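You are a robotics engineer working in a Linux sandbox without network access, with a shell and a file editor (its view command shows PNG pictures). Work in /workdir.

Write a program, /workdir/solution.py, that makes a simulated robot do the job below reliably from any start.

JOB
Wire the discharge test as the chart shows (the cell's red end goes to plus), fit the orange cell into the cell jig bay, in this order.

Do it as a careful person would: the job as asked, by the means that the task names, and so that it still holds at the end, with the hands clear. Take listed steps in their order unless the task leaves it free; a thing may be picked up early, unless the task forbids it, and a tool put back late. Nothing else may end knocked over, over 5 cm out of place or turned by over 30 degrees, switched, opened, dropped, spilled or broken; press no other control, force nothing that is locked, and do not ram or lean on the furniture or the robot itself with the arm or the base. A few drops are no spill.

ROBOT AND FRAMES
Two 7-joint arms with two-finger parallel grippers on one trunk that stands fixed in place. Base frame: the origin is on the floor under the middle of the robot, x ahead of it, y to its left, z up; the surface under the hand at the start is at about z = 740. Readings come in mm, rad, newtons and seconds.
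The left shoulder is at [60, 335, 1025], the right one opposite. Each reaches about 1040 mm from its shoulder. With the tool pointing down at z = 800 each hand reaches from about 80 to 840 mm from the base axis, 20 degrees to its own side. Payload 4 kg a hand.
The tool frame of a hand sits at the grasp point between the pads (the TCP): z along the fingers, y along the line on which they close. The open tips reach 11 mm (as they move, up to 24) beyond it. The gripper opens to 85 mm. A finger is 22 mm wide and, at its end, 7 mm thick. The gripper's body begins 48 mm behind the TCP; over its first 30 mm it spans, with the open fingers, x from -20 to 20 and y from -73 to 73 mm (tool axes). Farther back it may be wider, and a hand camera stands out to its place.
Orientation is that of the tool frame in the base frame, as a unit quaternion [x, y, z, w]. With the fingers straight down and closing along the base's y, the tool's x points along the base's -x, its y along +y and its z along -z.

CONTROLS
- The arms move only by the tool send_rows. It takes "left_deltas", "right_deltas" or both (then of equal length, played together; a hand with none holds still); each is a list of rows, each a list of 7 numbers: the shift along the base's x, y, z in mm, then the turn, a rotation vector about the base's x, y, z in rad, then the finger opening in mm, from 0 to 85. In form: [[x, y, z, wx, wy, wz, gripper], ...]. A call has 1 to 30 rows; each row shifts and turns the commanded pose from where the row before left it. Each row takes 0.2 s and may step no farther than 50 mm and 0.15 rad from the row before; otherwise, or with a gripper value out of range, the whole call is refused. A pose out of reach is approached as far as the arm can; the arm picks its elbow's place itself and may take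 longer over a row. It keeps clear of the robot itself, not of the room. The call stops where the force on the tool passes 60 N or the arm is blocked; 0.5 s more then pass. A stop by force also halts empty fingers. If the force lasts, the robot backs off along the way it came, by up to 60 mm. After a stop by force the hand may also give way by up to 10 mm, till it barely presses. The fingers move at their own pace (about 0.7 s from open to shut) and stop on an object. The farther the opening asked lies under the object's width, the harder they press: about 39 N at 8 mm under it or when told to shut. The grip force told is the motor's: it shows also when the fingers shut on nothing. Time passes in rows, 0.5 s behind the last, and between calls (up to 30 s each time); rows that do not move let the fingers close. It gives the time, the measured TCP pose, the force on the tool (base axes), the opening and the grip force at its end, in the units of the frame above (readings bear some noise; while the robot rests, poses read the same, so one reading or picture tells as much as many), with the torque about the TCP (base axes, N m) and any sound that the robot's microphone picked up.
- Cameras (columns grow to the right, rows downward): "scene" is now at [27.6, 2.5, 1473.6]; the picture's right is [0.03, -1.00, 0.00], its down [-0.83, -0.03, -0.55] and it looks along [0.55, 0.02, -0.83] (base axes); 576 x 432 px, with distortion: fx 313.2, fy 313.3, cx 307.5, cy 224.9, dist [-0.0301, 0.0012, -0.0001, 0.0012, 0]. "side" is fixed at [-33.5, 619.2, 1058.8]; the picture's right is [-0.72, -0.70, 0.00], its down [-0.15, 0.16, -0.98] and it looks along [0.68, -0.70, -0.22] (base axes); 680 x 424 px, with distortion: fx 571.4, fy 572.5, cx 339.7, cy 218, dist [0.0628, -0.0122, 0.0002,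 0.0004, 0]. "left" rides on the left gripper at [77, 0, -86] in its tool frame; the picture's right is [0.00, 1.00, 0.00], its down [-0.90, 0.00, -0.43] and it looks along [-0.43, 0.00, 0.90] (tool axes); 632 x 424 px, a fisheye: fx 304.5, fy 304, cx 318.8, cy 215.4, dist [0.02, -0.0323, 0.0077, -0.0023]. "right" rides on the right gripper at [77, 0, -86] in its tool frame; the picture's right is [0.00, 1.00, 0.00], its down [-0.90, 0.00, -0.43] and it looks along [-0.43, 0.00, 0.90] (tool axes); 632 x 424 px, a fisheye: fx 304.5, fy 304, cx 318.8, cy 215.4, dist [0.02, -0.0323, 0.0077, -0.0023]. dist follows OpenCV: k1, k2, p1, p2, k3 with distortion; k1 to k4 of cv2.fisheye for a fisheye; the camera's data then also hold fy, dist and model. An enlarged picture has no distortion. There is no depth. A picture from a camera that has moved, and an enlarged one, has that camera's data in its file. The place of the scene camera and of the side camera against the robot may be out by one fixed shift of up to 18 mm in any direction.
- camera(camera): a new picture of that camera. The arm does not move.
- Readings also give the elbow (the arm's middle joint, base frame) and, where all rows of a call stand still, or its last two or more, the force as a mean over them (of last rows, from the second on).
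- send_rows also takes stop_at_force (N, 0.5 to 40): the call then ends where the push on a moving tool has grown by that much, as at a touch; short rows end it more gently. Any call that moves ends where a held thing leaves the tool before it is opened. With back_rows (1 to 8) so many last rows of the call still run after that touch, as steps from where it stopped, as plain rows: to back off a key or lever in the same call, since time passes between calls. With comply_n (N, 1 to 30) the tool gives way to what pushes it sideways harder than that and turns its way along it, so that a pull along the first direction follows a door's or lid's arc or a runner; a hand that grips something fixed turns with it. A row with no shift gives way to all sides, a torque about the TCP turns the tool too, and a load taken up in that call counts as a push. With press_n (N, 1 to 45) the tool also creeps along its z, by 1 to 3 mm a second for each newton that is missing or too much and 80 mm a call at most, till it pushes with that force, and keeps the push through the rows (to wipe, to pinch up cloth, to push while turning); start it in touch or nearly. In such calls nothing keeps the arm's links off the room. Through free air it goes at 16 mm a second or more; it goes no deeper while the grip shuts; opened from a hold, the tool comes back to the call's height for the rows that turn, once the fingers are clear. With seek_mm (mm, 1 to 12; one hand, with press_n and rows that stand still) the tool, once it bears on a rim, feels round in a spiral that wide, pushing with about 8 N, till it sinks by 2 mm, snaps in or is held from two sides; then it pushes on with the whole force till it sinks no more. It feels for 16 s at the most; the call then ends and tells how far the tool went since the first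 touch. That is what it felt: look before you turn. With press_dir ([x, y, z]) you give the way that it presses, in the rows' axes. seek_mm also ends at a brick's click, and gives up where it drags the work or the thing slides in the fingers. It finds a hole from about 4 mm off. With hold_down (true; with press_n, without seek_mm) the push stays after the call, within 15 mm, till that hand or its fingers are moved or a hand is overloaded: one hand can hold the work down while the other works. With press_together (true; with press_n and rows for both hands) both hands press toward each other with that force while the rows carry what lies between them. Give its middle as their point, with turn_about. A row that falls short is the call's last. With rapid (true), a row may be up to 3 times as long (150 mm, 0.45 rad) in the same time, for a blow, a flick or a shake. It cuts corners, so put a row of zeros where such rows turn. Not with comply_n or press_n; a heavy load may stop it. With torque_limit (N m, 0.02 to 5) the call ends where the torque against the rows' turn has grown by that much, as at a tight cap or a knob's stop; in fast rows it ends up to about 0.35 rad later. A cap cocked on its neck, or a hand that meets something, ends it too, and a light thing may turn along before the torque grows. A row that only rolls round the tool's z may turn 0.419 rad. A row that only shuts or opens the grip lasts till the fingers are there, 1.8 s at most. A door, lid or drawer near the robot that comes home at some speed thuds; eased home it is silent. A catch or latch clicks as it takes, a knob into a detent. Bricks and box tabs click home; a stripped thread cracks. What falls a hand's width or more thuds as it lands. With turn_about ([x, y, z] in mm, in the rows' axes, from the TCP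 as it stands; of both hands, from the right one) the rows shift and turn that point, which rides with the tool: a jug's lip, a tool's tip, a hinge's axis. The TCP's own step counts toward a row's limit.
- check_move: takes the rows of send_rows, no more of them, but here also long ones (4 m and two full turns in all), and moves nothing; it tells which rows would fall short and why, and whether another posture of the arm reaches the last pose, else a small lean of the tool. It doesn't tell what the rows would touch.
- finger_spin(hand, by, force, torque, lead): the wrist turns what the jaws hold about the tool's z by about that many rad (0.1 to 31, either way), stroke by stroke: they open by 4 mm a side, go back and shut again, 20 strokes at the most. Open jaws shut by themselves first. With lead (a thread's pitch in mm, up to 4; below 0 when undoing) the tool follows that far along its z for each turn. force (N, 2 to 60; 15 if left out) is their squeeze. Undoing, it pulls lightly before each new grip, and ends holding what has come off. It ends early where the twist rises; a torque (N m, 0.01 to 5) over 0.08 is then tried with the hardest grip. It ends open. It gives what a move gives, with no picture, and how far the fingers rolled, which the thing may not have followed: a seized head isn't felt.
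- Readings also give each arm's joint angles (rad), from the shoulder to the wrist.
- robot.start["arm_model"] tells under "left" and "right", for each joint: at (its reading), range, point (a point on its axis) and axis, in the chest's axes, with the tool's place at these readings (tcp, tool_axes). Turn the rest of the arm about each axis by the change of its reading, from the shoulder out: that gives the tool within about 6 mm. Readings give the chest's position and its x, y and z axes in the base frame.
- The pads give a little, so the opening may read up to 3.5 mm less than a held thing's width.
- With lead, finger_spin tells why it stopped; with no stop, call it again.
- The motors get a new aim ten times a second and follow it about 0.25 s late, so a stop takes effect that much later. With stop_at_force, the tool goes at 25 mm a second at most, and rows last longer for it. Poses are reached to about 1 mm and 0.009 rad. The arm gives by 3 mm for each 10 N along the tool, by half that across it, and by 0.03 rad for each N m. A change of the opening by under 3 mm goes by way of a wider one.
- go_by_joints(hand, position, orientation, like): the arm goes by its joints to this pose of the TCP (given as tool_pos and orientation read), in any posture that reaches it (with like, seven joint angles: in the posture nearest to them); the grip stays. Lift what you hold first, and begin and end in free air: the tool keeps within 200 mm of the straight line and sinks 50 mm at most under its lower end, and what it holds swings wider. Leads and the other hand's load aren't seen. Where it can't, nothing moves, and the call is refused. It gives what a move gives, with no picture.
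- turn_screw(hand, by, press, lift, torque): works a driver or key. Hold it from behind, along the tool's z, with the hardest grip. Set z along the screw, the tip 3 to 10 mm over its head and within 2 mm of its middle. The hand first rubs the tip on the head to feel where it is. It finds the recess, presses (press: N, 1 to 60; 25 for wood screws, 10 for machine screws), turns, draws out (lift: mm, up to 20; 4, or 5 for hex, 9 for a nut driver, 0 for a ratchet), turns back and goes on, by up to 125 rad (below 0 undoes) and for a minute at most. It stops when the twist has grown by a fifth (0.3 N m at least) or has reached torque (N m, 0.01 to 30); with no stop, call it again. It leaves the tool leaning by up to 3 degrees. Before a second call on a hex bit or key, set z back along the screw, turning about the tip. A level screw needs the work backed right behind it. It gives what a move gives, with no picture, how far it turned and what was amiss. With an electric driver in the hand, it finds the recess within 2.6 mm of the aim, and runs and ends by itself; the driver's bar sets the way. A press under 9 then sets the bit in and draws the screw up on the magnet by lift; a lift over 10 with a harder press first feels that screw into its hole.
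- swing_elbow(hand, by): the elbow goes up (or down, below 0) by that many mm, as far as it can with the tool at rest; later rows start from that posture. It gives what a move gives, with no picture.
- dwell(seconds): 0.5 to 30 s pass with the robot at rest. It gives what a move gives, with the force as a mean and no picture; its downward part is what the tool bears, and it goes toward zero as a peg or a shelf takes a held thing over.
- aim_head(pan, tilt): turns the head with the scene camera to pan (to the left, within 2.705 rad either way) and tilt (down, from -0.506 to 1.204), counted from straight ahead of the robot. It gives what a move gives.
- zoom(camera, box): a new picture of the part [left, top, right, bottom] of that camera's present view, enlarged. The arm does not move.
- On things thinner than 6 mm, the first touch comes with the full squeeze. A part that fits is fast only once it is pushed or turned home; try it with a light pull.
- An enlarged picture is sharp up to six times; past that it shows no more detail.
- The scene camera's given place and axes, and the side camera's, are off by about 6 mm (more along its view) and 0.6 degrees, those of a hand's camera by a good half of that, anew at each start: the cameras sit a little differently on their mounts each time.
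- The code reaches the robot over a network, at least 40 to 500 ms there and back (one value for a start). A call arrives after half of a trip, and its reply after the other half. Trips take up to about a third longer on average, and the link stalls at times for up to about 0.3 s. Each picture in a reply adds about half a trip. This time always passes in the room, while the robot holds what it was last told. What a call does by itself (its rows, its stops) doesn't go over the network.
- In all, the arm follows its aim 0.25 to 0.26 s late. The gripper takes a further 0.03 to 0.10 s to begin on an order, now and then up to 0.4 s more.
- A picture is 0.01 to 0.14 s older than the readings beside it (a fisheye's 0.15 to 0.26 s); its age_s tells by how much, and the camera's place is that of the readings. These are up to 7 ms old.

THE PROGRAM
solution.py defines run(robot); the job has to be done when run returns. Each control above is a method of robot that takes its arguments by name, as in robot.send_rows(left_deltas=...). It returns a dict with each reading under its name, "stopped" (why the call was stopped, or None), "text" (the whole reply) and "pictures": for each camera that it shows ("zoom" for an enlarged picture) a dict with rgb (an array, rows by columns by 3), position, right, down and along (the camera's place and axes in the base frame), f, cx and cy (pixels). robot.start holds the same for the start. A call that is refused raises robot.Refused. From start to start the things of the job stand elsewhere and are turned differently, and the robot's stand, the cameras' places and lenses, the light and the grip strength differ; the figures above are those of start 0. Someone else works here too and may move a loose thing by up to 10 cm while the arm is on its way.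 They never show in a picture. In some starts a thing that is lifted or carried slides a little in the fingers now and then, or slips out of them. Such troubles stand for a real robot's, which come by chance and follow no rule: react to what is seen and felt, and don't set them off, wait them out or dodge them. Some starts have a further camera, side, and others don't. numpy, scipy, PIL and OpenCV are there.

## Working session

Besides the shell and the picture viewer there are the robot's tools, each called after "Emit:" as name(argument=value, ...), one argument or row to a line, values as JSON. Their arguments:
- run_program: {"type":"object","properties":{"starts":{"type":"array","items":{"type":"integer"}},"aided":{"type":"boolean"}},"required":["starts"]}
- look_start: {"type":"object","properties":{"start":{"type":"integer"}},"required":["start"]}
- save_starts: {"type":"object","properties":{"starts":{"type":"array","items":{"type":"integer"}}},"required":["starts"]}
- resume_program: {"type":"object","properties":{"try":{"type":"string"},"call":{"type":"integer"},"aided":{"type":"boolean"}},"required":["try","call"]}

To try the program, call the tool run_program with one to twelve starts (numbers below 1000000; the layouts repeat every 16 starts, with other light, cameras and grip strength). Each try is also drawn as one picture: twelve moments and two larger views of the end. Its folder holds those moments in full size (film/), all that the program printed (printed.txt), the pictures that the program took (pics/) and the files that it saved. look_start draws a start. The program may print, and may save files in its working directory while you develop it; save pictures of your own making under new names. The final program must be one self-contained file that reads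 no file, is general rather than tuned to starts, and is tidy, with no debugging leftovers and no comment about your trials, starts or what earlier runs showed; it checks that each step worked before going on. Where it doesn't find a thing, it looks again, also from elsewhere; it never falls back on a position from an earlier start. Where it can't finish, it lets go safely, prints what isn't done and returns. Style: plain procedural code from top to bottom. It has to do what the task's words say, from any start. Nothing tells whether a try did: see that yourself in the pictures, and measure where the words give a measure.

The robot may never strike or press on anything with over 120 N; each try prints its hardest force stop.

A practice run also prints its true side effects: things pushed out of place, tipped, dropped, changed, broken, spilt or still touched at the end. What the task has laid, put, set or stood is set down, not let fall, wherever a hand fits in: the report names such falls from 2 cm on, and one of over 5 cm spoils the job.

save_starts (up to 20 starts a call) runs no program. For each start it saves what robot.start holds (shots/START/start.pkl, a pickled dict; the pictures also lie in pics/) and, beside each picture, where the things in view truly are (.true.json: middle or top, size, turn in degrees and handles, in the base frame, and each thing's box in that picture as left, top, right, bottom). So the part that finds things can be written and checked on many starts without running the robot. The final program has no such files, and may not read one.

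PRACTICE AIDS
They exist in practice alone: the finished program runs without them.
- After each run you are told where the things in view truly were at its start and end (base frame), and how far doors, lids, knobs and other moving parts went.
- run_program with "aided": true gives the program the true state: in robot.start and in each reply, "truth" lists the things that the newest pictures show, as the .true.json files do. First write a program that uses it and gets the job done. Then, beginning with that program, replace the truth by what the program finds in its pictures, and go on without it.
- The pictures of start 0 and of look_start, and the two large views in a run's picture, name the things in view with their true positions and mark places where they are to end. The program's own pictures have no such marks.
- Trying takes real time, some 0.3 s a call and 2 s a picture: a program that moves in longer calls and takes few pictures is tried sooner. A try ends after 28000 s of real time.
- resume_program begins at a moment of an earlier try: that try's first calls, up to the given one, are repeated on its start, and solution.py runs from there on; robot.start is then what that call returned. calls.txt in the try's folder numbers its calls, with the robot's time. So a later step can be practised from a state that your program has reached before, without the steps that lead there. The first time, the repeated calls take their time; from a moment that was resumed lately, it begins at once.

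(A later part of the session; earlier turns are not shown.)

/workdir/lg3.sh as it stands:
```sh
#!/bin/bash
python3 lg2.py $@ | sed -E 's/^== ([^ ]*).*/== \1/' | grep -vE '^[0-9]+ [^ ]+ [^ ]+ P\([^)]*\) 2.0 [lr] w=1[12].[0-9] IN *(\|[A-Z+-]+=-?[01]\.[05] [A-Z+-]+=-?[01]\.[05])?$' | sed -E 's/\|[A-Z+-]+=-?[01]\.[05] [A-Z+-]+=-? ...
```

Emit:
run_program(
  starts=[97,105,107,108,96,99,102,103,106,109,110,111],
)

```text
start 97: the program ran to its end; ended at 925 s after 606 calls; force stops 0; side effects: test cell was dropped, not set down; picture: runs/027_start97/film.png
truly, at the start (base frame, mm): green jumper lead middle [331.0, 204.0, 743.0]; green plug middle [428.0, 211.0, 746.0], turned -100.0 degrees; green plug middle [419.0, 162.0, 746.0], turned -100.0 degrees; yellow jumper lead middle [308.0, 40.0, 743.0]; yellow plug middle [380.0, 106.0, 746.0], turned -62.0 degrees; yellow plug middle [403.0, 61.0, 746.0], turned -62.0 degrees; black jumper lead middle [330.0, -26.0, 746.0]; black plug middle [423.0, -3.0, 746.0], turned -88.0 degrees; black plug middle [424.0, -53.0, 746.0], turned -88.0 degrees; red jumper lead middle [264.0, -65.0, 743.0]; red plug middle [360.0, -68.0, 746.0], turned -106.0 degrees; red plug middle [346.0, -116.0, 746.0], turned -106.0 degrees; white jumper lead middle [335.0, -185.0, 743.0]; white plug middle [432.0, -179.0, 746.0], turned -101.0 degrees; white plug middle [422.0, -228.0, 746.0], turned -101.0 degrees; orange cell middle [474.0, 284.0, 754.0], turned -74.0 degrees
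truly, at the end (base frame, mm): green jumper lead middle [401.0, 148.0, 763.0]; green plug middle [493.0, 198.0, 776.0], turned -90.0 degrees; green plug middle [493.0, 98.0, 776.0], turned -90.0 degrees; yellow jumper lead middle [401.0, 109.0, 764.0]; yellow plug middle [493.0, 158.0, 776.0], turned -90.0 degrees; yellow plug middle [492.0, 58.0, 776.0], turned -90.0 degrees; black jumper lead middle [401.0, -26.0, 767.0]; black plug middle [493.0, 18.0, 776.0], turned -90.0 degrees; black plug middle [493.0, -77.0, 776.0], turned -90.0 degrees; red jumper lead middle [409.0, -96.0, 758.0]; red plug middle [493.0, -22.0, 776.0], turned -90.0 degrees; red plug middle [493.0, -172.0, 776.0], turned -91.0 degrees; white jumper lead middle [401.0, -164.0, 763.0]; white plug middle [493.0, -117.0, 776.0], turned -90.0 degrees; white plug middle [493.0, -212.0, 776.0], turned -90.0 degrees; orange cell middle [435.0, 40.0, 751.0], turned -80.0 degrees

start 105: the program ran to its end; ended at 1515 s after 1006 calls; force stops 0; side effects: none; picture: runs/027_start105/film.png
truly, at the start (base frame, mm): green jumper lead middle [303.0, 101.0, 743.0]; green plug middle [373.0, 168.0, 746.0], turned -61.0 degrees; green plug middle [397.0, 124.0, 746.0], turned -61.0 degrees; yellow jumper lead middle [317.0, 24.0, 743.0]; yellow plug middle [411.0, 49.0, 746.0], turned -90.0 degrees; yellow plug middle [411.0, -1.0, 746.0], turned -90.0 degrees; black jumper lead middle [351.0, -55.0, 743.0]; black plug middle [448.0, -50.0, 746.0], turned -102.0 degrees; black plug middle [438.0, -99.0, 746.0], turned -102.0 degrees; red jumper lead middle [359.0, -208.0, 743.0]; red plug middle [436.0, -149.0, 746.0], turned -67.0 degrees; red plug middle [455.0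, -195.0, 746.0], turned -67.0 degrees; white jumper lead middle [281.0, -245.0, 743.0]; white plug middle [374.0, -221.0, 747.0], turned -91.0 degrees; white plug middle [376.0, -271.0, 746.0], turned -90.0 degrees; orange cell middle [502.0, 224.0, 754.0], turned -73.0 degrees
truly, at the end (base frame, mm): green jumper lead middle [402.0, 99.0, 760.0]; green plug middle [493.0, 148.0, 776.0], turned -90.0 degrees; green plug middle [493.0, 48.0, 776.0], turned -90.0 degrees; yellow jumper lead middle [401.0, 58.0, 765.0]; yellow plug middle [493.0, 108.0, 776.0], turned -90.0 degrees; yellow plug middle [493.0, 8.0, 776.0], turned -90.0 degrees; black jumper lead middle [401.0, -80.0, 763.0]; black plug middle [493.0, -32.0, 776.0], turned -90.0 degrees; black plug middle [493.0, -127.0, 776.0], turned -90.0 degrees; red jumper lead middle [407.0, -145.0, 766.0]; red plug middle [493.0, -72.0, 776.0], turned -90.0 degrees; red plug middle [493.0, -222.0, 776.0], turned -90.0 degrees; white jumper lead middle [377.0, -176.0, 756.0]; white plug middle [493.0, -167.0, 776.0], turned -90.0 degrees; white plug middle [405.0, -279.0, 746.0], turned -146.0 degrees; orange cell middle [502.0, 224.0, 754.0], turned -73.0 degrees

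start 107: the program ran to its end; ended at 1137 s after 709 calls; force stops 0; side effects: none; picture: runs/027_start107/film.png
truly, at the start (base frame, mm): green jumper lead middle [304.0, 196.0, 743.0]; green plug middle [400.0, 213.0, 746.0], turned -94.0 degrees; green plug middle [396.0, 164.0, 746.0], turned -94.0 degrees; yellow jumper lead middle [318.0, 91.0, 743.0]; yellow plug middle [415.0, 104.0, 746.0], turned -97.0 degrees; yellow plug middle [409.0, 54.0, 746.0], turned -97.0 degrees; black jumper lead middle [350.0, -40.0, 743.0]; black plug middle [432.0, 13.0, 746.0], turned -72.0 degrees; black plug middle [448.0, -35.0, 746.0], turned -72.0 degrees; red jumper lead middle [342.0, -111.0, 743.0]; red plug middle [436.0, -85.0, 746.0], turned -89.0 degrees; red plug middle [436.0, -135.0, 746.0], turned -89.0 degrees; white jumper lead middle [236.0, -183.0, 740.0]; white plug middle [331.0, -163.0, 746.0], turned -93.0 degrees; white plug middle [328.0, -213.0, 746.0], turned -93.0 degrees; orange cell middle [410.0, 275.0, 754.0], turned -69.0 degrees
truly, at the end (base frame, mm): green jumper lead middle [401.0, 148.0, 765.0]; green plug middle [493.0, 198.0, 776.0], turned -90.0 degrees; green plug middle [493.0, 98.0, 776.0], turned -90.0 degrees; yellow jumper lead middle [402.0, 108.0, 764.0]; yellow plug middle [493.0, 158.0, 776.0], turned -90.0 degrees; yellow plug middle [493.0, 58.0, 776.0], turned -90.0 degrees; black jumper lead middle [402.0, -28.0, 761.0]; black plug middle [493.0, 18.0, 776.0], turned -90.0 degrees; black plug middle [493.0, -77.0, 776.0], turned -90.0 degrees; red jumper lead middle [407.0, -96.0, 763.0]; red plug middle [493.0, -22.0, 776.0], turned -90.0 degrees; red plug middle [493.0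, -172.0, 776.0], turned -91.0 degrees; white jumper lead middle [401.0, -164.0, 764.0]; white plug middle [493.0, -117.0, 776.0], turned -90.0 degrees; white plug middle [493.0, -212.0, 776.0], turned -91.0 degrees; orange cell middle [460.0, 28.0, 752.0], turned 91.0 degrees

start 108: the program ran to its end; ended at 868 s after 596 calls; force stops 0; side effects: none; picture: runs/027_start108/film.png
truly, at the start (base frame, mm): green jumper lead middle [237.0, 133.0, 743.0]; green plug middle [330.0, 162.0, 746.0], turned -88.0 degrees; green plug middle [332.0, 112.0, 746.0], turned -88.0 degrees; yellow jumper lead middle [298.0, 13.0, 743.0]; yellow plug middle [377.0, 74.0, 746.0], turned -66.0 degrees; yellow plug middle [392.0, 26.0, 746.0], turned -67.0 degrees; black jumper lead middle [261.0, -55.0, 743.0]; black plug middle [359.0, -51.0, 746.0], turned -101.0 degrees; black plug middle [347.0, -97.0, 746.0], turned -102.0 degrees; red jumper lead middle [275.0, -209.0, 743.0]; red plug middle [350.0, -147.0, 746.0], turned -66.0 degrees; red plug middle [371.0, -193.0, 746.0], turned -66.0 degrees; white jumper lead middle [280.0, -316.0, 743.0]; white plug middle [361.0, -268.0, 746.0], turned -69.0 degrees; white plug middle [379.0, -315.0, 746.0], turned -69.0 degrees; orange cell middle [348.0, 206.0, 754.0], turned -85.0 degrees
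truly, at the end (base frame, mm): green jumper lead middle [352.0, 106.0, 764.0]; green plug middle [443.0, 148.0, 776.0], turned -90.0 degrees; green plug middle [443.0, 48.0, 776.0], turned -90.0 degrees; yellow jumper lead middle [352.0, 58.0, 763.0]; yellow plug middle [443.0, 108.0, 776.0], turned -90.0 degrees; yellow plug middle [443.0, 8.0, 776.0], turned -90.0 degrees; black jumper lead middle [351.0, -79.0, 763.0]; black plug middle [443.0, -32.0, 776.0], turned -90.0 degrees; black plug middle [443.0, -127.0, 776.0], turned -90.0 degrees; red jumper lead middle [357.0, -147.0, 767.0]; red plug middle [443.0, -72.0, 776.0], turned -90.0 degrees; red plug middle [443.0, -222.0, 776.0], turned -90.0 degrees; white jumper lead middle [351.0, -208.0, 767.0]; white plug middle [443.0, -167.0, 776.0], turned -90.0 degrees; white plug middle [443.0, -262.0, 776.0], turned -90.0 degrees; orange cell middle [491.0, -13.0, 817.0], turned 179.0 degrees

start 96: the program ran to its end; ended at 864 s after 577 calls; force stops 0; side effects: none; picture: runs/027_start96/film.png
truly, at the start (base frame, mm): green jumper lead middle [391.0, 186.0, 743.0]; green plug middle [487.0, 205.0, 746.0], turned -94.0 degrees; green plug middle [484.0, 155.0, 746.0], turned -93.0 degrees; yellow jumper lead middle [456.0, 118.0, 743.0]; yellow plug middle [553.0, 103.0, 746.0], turned -116.0 degrees; yellow plug middle [531.0, 58.0, 746.0], turned -116.0 degrees; black jumper lead middle [409.0, -54.0, 743.0]; black plug middle [483.0, 9.0, 746.0], turned -65.0 degrees; black plug middle [504.0, -36.0, 746.0], turned -65.0 degrees; red jumper lead middle [435.0, -124.0, 743.0]; red plug middle [526.0, -91.0, 746.0], turned -85.0 degrees; red plug middle [530.0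, -141.0, 746.0], turned -85.0 degrees; white jumper lead middle [452.0, -256.0, 743.0]; white plug middle [531.0, -200.0, 746.0], turned -69.0 degrees; white plug middle [549.0, -246.0, 746.0], turned -69.0 degrees; orange cell middle [540.0, 271.0, 754.0], turned -109.0 degrees
truly, at the end (base frame, mm): green jumper lead middle [502.0, 145.0, 764.0]; green plug middle [593.0, 198.0, 776.0], turned -90.0 degrees; green plug middle [593.0, 98.0, 776.0], turned -90.0 degrees; yellow jumper lead middle [502.0, 106.0, 763.0]; yellow plug middle [593.0, 158.0, 776.0], turned -90.0 degrees; yellow plug middle [593.0, 58.0, 776.0], turned -90.0 degrees; black jumper lead middle [501.0, -29.0, 763.0]; black plug middle [593.0, 18.0, 776.0], turned -90.0 degrees; black plug middle [593.0, -77.0, 776.0], turned -90.0 degrees; red jumper lead middle [507.0, -97.0, 766.0]; red plug middle [593.0, -22.0, 776.0], turned -90.0 degrees; red plug middle [593.0, -172.0, 776.0], turned -90.0 degrees; white jumper lead middle [501.0, -165.0, 767.0]; white plug middle [593.0, -117.0, 776.0], turned -90.0 degrees; white plug middle [593.0, -212.0, 776.0], turned -90.0 degrees; orange cell middle [639.0, 40.0, 817.0], turned -180.0 degrees

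start 99: the program ran to its end; ended at 815 s after 518 calls; force stops 0; side effects: none; picture: runs/027_start99/film.png
truly, at the start (base frame, mm): green jumper lead middle [358.0, 180.0, 743.0]; green plug middle [447.0, 225.0, 746.0], turned -86.0 degrees; green plug middle [451.0, 175.0, 746.0], turned -86.0 degrees; yellow jumper lead middle [346.0, 70.0, 743.0]; yellow plug middle [440.0, 93.0, 746.0], turned -91.0 degrees; yellow plug middle [439.0, 43.0, 746.0], turned -91.0 degrees; black jumper lead middle [329.0, -21.0, 743.0]; black plug middle [426.0, -7.0, 746.0], turned -97.0 degrees; black plug middle [420.0, -57.0, 746.0], turned -97.0 degrees; red jumper lead middle [312.0, -148.0, 743.0]; red plug middle [409.0, -149.0, 746.0], turned -105.0 degrees; red plug middle [396.0, -198.0, 746.0], turned -105.0 degrees; white jumper lead middle [290.0, -293.0, 743.0]; white plug middle [380.0, -258.0, 746.0], turned -84.0 degrees; white plug middle [386.0, -308.0, 746.0], turned -84.0 degrees; orange cell middle [331.0, 235.0, 754.0], turned -104.0 degrees
truly, at the end (base frame, mm): green jumper lead middle [402.0, 94.0, 764.0]; green plug middle [493.0, 148.0, 776.0], turned -90.0 degrees; green plug middle [493.0, 48.0, 776.0], turned -90.0 degrees; yellow jumper lead middle [402.0, 58.0, 763.0]; yellow plug middle [493.0, 108.0, 776.0], turned -90.0 degrees; yellow plug middle [493.0, 8.0, 776.0], turned -90.0 degrees; black jumper lead middle [401.0, -79.0, 763.0]; black plug middle [493.0, -32.0, 776.0], turned -90.0 degrees; black plug middle [493.0, -127.0, 776.0], turned -90.0 degrees; red jumper lead middle [407.0, -147.0, 767.0]; red plug middle [493.0, -72.0, 776.0], turned -90.0 degrees; red plug middle [493.0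, -222.0, 776.0], turned -90.0 degrees; white jumper lead middle [401.0, -215.0, 767.0]; white plug middle [493.0, -167.0, 776.0], turned -90.0 degrees; white plug middle [493.0, -262.0, 776.0], turned -90.0 degrees; orange cell middle [451.0, -20.0, 751.0], turned -104.0 degrees

start 102: the program ran to its end; ended at 1075 s after 661 calls; force stops 0; side effects: test cell was dropped, not set down; picture: runs/027_start102/film.png
truly, at the start (base frame, mm): green jumper lead middle [387.0, 153.0, 743.0]; green plug middle [484.0, 151.0, 746.0], turned -107.0 degrees; green plug middle [470.0, 103.0, 746.0], turned -107.0 degrees; yellow jumper lead middle [391.0, 39.0, 743.0]; yellow plug middle [485.0, 64.0, 746.0], turned -90.0 degrees; yellow plug middle [485.0, 14.0, 746.0], turned -90.0 degrees; black jumper lead middle [350.0, -32.0, 743.0]; black plug middle [447.0, -28.0, 746.0], turned -102.0 degrees; black plug middle [437.0, -77.0, 746.0], turned -102.0 degrees; red jumper lead middle [403.0, -105.0, 743.0]; red plug middle [500.0, -99.0, 746.0], turned -104.0 degrees; red plug middle [489.0, -147.0, 746.0], turned -103.0 degrees; white jumper lead middle [352.0, -274.0, 743.0]; white plug middle [449.0, -269.0, 746.0], turned -102.0 degrees; white plug middle [438.0, -318.0, 746.0], turned -102.0 degrees; orange cell middle [368.0, 208.0, 754.0], turned -86.0 degrees
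truly, at the end (base frame, mm): green jumper lead middle [451.0, 96.0, 765.0]; green plug middle [543.0, 148.0, 776.0], turned -90.0 degrees; green plug middle [543.0, 48.0, 776.0], turned -90.0 degrees; yellow jumper lead middle [452.0, 60.0, 762.0]; yellow plug middle [543.0, 108.0, 776.0], turned -90.0 degrees; yellow plug middle [542.0, 9.0, 776.0], turned -91.0 degrees; black jumper lead middle [451.0, -80.0, 763.0]; black plug middle [543.0, -32.0, 776.0], turned -90.0 degrees; black plug middle [543.0, -127.0, 776.0], turned -90.0 degrees; red jumper lead middle [458.0, -148.0, 762.0]; red plug middle [543.0, -72.0, 776.0], turned -90.0 degrees; red plug middle [543.0, -222.0, 776.0], turned -90.0 degrees; white jumper lead middle [451.0, -215.0, 765.0]; white plug middle [543.0, -167.0, 776.0], turned -90.0 degrees; white plug middle [543.0, -262.0, 776.0], turned -90.0 degrees; orange cell middle [482.0, -11.0, 751.0], turned -84.0 degrees

start 103: the program ran to its end; ended at 904 s after 596 calls; force stops 0; side effects: none; picture: runs/027_start103/film.png
truly, at the start (base frame, mm): green jumper lead middle [281.0, 172.0, 743.0]; green plug middle [378.0, 166.0, 746.0], turned -108.0 degrees; green plug middle [364.0, 122.0, 746.0], turned -105.0 degrees; yellow jumper lead middle [349.0, 84.0, 743.0]; yellow plug middle [446.0, 90.0, 746.0], turned -99.0 degrees; yellow plug middle [435.0, 41.0, 746.0], turned -102.0 degrees; black jumper lead middle [348.0, -34.0, 743.0]; black plug middle [440.0, -3.0, 746.0], turned -86.0 degrees; black plug middle [443.0, -53.0, 746.0], turned -86.0 degrees; red jumper lead middle [344.0, -162.0, 743.0]; red plug middle [440.0, -149.0, 746.0], turned -97.0 degrees; red plug middle [433.0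, -199.0, 746.0], turned -97.0 degrees; white jumper lead middle [293.0, -290.0, 743.0]; white plug middle [360.0, -220.0, 746.0], turned -58.0 degrees; white plug middle [386.0, -262.0, 746.0], turned -58.0 degrees; orange cell middle [373.0, 221.0, 754.0], turned -91.0 degrees
truly, at the end (base frame, mm): green jumper lead middle [401.0, 102.0, 765.0]; green plug middle [493.0, 148.0, 776.0], turned -90.0 degrees; green plug middle [493.0, 48.0, 776.0], turned -90.0 degrees; yellow jumper lead middle [402.0, 58.0, 763.0]; yellow plug middle [493.0, 108.0, 776.0], turned -90.0 degrees; yellow plug middle [493.0, 8.0, 776.0], turned -90.0 degrees; black jumper lead middle [401.0, -79.0, 763.0]; black plug middle [493.0, -32.0, 776.0], turned -90.0 degrees; black plug middle [493.0, -127.0, 776.0], turned -91.0 degrees; red jumper lead middle [407.0, -147.0, 766.0]; red plug middle [493.0, -72.0, 776.0], turned -90.0 degrees; red plug middle [493.0, -222.0, 776.0], turned -90.0 degrees; white jumper lead middle [401.0, -215.0, 767.0]; white plug middle [493.0, -167.0, 776.0], turned -90.0 degrees; white plug middle [493.0, -262.0, 776.0], turned -90.0 degrees; orange cell middle [451.0, -10.0, 751.0], turned -91.0 degrees

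start 106: the program ran to its end; ended at 965 s after 600 calls; force stops 0; side effects: none; picture: runs/027_start106/film.png
truly, at the start (base frame, mm): green jumper lead middle [341.0, 143.0, 743.0]; green plug middle [437.0, 160.0, 746.0], turned -95.0 degrees; green plug middle [433.0, 110.0, 746.0], turned -95.0 degrees; yellow jumper lead middle [292.0, 17.0, 743.0]; yellow plug middle [386.0, 42.0, 746.0], turned -90.0 degrees; yellow plug middle [386.0, -8.0, 746.0], turned -90.0 degrees; black jumper lead middle [354.0, -73.0, 743.0]; black plug middle [447.0, -54.0, 746.0], turned -89.0 degrees; black plug middle [449.0, -104.0, 746.0], turned -89.0 degrees; red jumper lead middle [271.0, -121.0, 743.0]; red plug middle [367.0, -108.0, 746.0], turned -97.0 degrees; red plug middle [360.0, -158.0, 746.0], turned -97.0 degrees; white jumper lead middle [327.0, -314.0, 743.0]; white plug middle [412.0, -267.0, 746.0], turned -75.0 degrees; white plug middle [425.0, -315.0, 746.0], turned -75.0 degrees; orange cell middle [378.0, 230.0, 754.0], turned -62.0 degrees
truly, at the end (base frame, mm): green jumper lead middle [401.0, 98.0, 764.0]; green plug middle [493.0, 148.0, 776.0], turned -90.0 degrees; green plug middle [493.0, 48.0, 776.0], turned -90.0 degrees; yellow jumper lead middle [401.0, 58.0, 765.0]; yellow plug middle [493.0, 108.0, 776.0], turned -90.0 degrees; yellow plug middle [493.0, 8.0, 776.0], turned -90.0 degrees; black jumper lead middle [401.0, -74.0, 763.0]; black plug middle [492.0, -32.0, 776.0], turned -90.0 degrees; black plug middle [493.0, -127.0, 776.0], turned -90.0 degrees; red jumper lead middle [407.0, -147.0, 766.0]; red plug middle [493.0, -72.0, 776.0], turned -90.0 degrees; red plug middle [493.0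, -222.0, 776.0], turned -90.0 degrees; white jumper lead middle [401.0, -214.0, 767.0]; white plug middle [493.0, -167.0, 776.0], turned -90.0 degrees; white plug middle [493.0, -262.0, 776.0], turned -90.0 degrees; orange cell middle [444.0, -42.0, 751.0], turned 96.0 degrees

start 109: the program ran to its end; ended at 853 s after 546 calls; force stops 0; side effects: none; picture: runs/027_start109/film.png
truly, at the start (base frame, mm): green jumper lead middle [387.0, 170.0, 743.0]; green plug middle [468.0, 224.0, 746.0], turned -71.0 degrees; green plug middle [484.0, 177.0, 746.0], turned -71.0 degrees; yellow jumper lead middle [339.0, 80.0, 743.0]; yellow plug middle [434.0, 96.0, 746.0], turned -95.0 degrees; yellow plug middle [430.0, 46.0, 746.0], turned -95.0 degrees; black jumper lead middle [409.0, -47.0, 743.0]; black plug middle [489.0, 8.0, 746.0], turned -71.0 degrees; black plug middle [506.0, -40.0, 746.0], turned -71.0 degrees; red jumper lead middle [384.0, -145.0, 743.0]; red plug middle [469.0, -98.0, 746.0], turned -76.0 degrees; red plug middle [481.0, -147.0, 746.0], turned -76.0 degrees; white jumper lead middle [330.0, -218.0, 743.0]; white plug middle [418.0, -177.0, 746.0], turned -80.0 degrees; white plug middle [427.0, -227.0, 746.0], turned -80.0 degrees; orange cell middle [445.0, 289.0, 754.0], turned -64.0 degrees
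truly, at the end (base frame, mm): green jumper lead middle [451.0, 149.0, 768.0]; green plug middle [543.0, 198.0, 776.0], turned -90.0 degrees; green plug middle [543.0, 98.0, 776.0], turned -90.0 degrees; yellow jumper lead middle [450.0, 109.0, 770.0]; yellow plug middle [543.0, 158.0, 776.0], turned -90.0 degrees; yellow plug middle [543.0, 58.0, 776.0], turned -91.0 degrees; black jumper lead middle [451.0, -30.0, 762.0]; black plug middle [543.0, 18.0, 776.0], turned -90.0 degrees; black plug middle [543.0, -77.0, 776.0], turned -90.0 degrees; red jumper lead middle [457.0, -97.0, 765.0]; red plug middle [543.0, -22.0, 776.0], turned -90.0 degrees; red plug middle [543.0, -172.0, 776.0], turned -90.0 degrees; white jumper lead middle [451.0, -164.0, 766.0]; white plug middle [543.0, -117.0, 776.0], turned -90.0 degrees; white plug middle [543.0, -212.0, 776.0], turned -90.0 degrees; orange cell middle [420.0, 138.0, 751.0], turned -48.0 degrees

start 110: the program ran to its end; ended at 1390 s after 939 calls; force stops 0; side effects: none; picture: runs/027_start110/film.png
truly, at the start (base frame, mm): green jumper lead middle [350.0, 230.0, 743.0]; green plug middle [448.0, 250.0, 746.0], turned -101.0 degrees; green plug middle [438.0, 201.0, 746.0], turned -101.0 degrees; yellow jumper lead middle [350.0, 94.0, 743.0]; yellow plug middle [442.0, 126.0, 746.0], turned -86.0 degrees; yellow plug middle [445.0, 76.0, 746.0], turned -86.0 degrees; black jumper lead middle [332.0, 9.0, 743.0]; black plug middle [423.0, 43.0, 746.0], turned -84.0 degrees; black plug middle [428.0, -7.0, 746.0], turned -84.0 degrees; red jumper lead middle [326.0, -69.0, 743.0]; red plug middle [423.0, -73.0, 746.0], turned -107.0 degrees; red plug middle [408.0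, -121.0, 746.0], turned -107.0 degrees; white jumper lead middle [237.0, -180.0, 741.0]; white plug middle [335.0, -177.0, 746.0], turned -103.0 degrees; white plug middle [323.0, -226.0, 746.0], turned -103.0 degrees; orange cell middle [355.0, 273.0, 754.0], turned -92.0 degrees
truly, at the end (base frame, mm): green jumper lead middle [402.0, 139.0, 765.0]; green plug middle [493.0, 198.0, 776.0], turned -90.0 degrees; green plug middle [493.0, 98.0, 776.0], turned -90.0 degrees; yellow jumper lead middle [402.0, 107.0, 763.0]; yellow plug middle [493.0, 158.0, 776.0], turned -90.0 degrees; yellow plug middle [493.0, 58.0, 776.0], turned -90.0 degrees; black jumper lead middle [402.0, -32.0, 760.0]; black plug middle [492.0, 18.0, 776.0], turned -89.0 degrees; black plug middle [493.0, -77.0, 776.0], turned -90.0 degrees; red jumper lead middle [407.0, -97.0, 767.0]; red plug middle [493.0, -22.0, 776.0], turned -90.0 degrees; red plug middle [493.0, -172.0, 776.0], turned -90.0 degrees; white jumper lead middle [401.0, -165.0, 767.0]; white plug middle [493.0, -117.0, 776.0], turned -90.0 degrees; white plug middle [493.0, -212.0, 776.0], turned -90.0 degrees; orange cell middle [539.0, 38.0, 817.0], turned -180.0 degrees

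start 111: the program crashed; ended at 1073 s after 722 calls; force stops 0; side effects: test cell is still touched; red jumper is still touched; picture: runs/027_start111/film.png
truly, at the start (base frame, mm): green jumper lead middle [299.0, 164.0, 743.0]; green plug middle [396.0, 156.0, 746.0], turned -109.0 degrees; green plug middle [379.0, 109.0, 746.0], turned -109.0 degrees; yellow jumper lead middle [311.0, 29.0, 744.0]; yellow plug middle [403.0, 63.0, 746.0], turned -85.0 degrees; yellow plug middle [406.0, 9.0, 746.0], turned -85.0 degrees; black jumper lead middle [360.0, -34.0, 743.0]; black plug middle [457.0, -40.0, 746.0], turned -108.0 degrees; black plug middle [442.0, -87.0, 746.0], turned -108.0 degrees; red jumper lead middle [273.0, -151.0, 743.0]; red plug middle [368.0, -138.0, 746.0], turned -97.0 degrees; red plug middle [362.0, -188.0, 746.0], turned -97.0 degrees; white jumper lead middle [299.0, -225.0, 743.0]; white plug middle [396.0, -232.0, 746.0], turned -109.0 degrees; white plug middle [380.0, -279.0, 746.0], turned -109.0 degrees; orange cell middle [423.0, 233.0, 754.0], turned -72.0 degrees
truly, at the end (base frame, mm): green jumper lead middle [405.0, 96.0, 762.0]; green plug middle [493.0, 148.0, 776.0], turned -90.0 degrees; green plug middle [493.0, 48.0, 776.0], turned -90.0 degrees; yellow jumper lead middle [401.0, 59.0, 765.0]; yellow plug middle [493.0, 108.0, 776.0], turned -90.0 degrees; yellow plug middle [493.0, 8.0, 776.0], turned -91.0 degrees; black jumper lead middle [401.0, -80.0, 763.0]; black plug middle [493.0, -32.0, 776.0], turned -90.0 degrees; black plug middle [493.0, -127.0, 776.0], turned -90.0 degrees; red jumper lead middle [462.0, -106.0, 809.0]; red plug middle [491.0, -68.0, 780.0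], turned -97.0 degrees; red plug middle [492.0, -220.0, 777.0], turned -97.0 degrees; white jumper lead middle [427.0, -207.0, 811.0]; white plug middle [493.0, -167.0, 776.0], turned -90.0 degrees; white plug middle [493.0, -262.0, 776.0], turned -90.0 degrees; orange cell middle [427.0, -57.0, 810.0], turned 16.0 degrees
Traceback (most recent call last):
  File "solution.py", line 1368, in run
    _run3(robot)
    ~~~~~^^^^^^^
  File "solution.py", line 1319, in run
    try: _run(robot)
         ~~~~^^^^^^^
  File "solution.py", line 1257, in run
    park(job, hand)
    ~~~~^^^^^^^^^^^
  File "solution.py", line 183, in park
    rise(job, hand, TRAVEL_Z)
    ~~~~^^^^^^^^^^^^^^^^^^^^^
  File "solution.py", line 170, in rise
    shift(job, hand, missing * UP)
    ~~~~~^^^^^^^^^^^^^^^^^^^^^^^^^
  File "solution.py", line 163, in shift
    return move(job, hand, tool_frame(job, hand)[0] + by, **options)
  File "solution.py", line 1337, in move
    r=_mv3(job,hand,place,*a,**k)
  File "solution.py", line 1310, in move
    r=_mv(job,hand,place,*a,**k)
  File "solution.py", line 154, in move
    if not send(job, hand, steps, **options):
           ~~~~^^^^^^^^^^^^^^^^^^^^^^^^^^^^^
  File "solution.py", line 1315, in send
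    r=_send2(job,hand,steps,**o); return r
  File "solution.py", line 1278, in send
    r=_send(job,hand,steps,**o); t=job['reading']['text']
  File "solution.py", line 116, in send
    reply = job["robot"].send_rows(**{hand + "_deltas": rows[first:first + 30]}, **options)
Refused: row 1 steps farther than a row can; nothing moved
```

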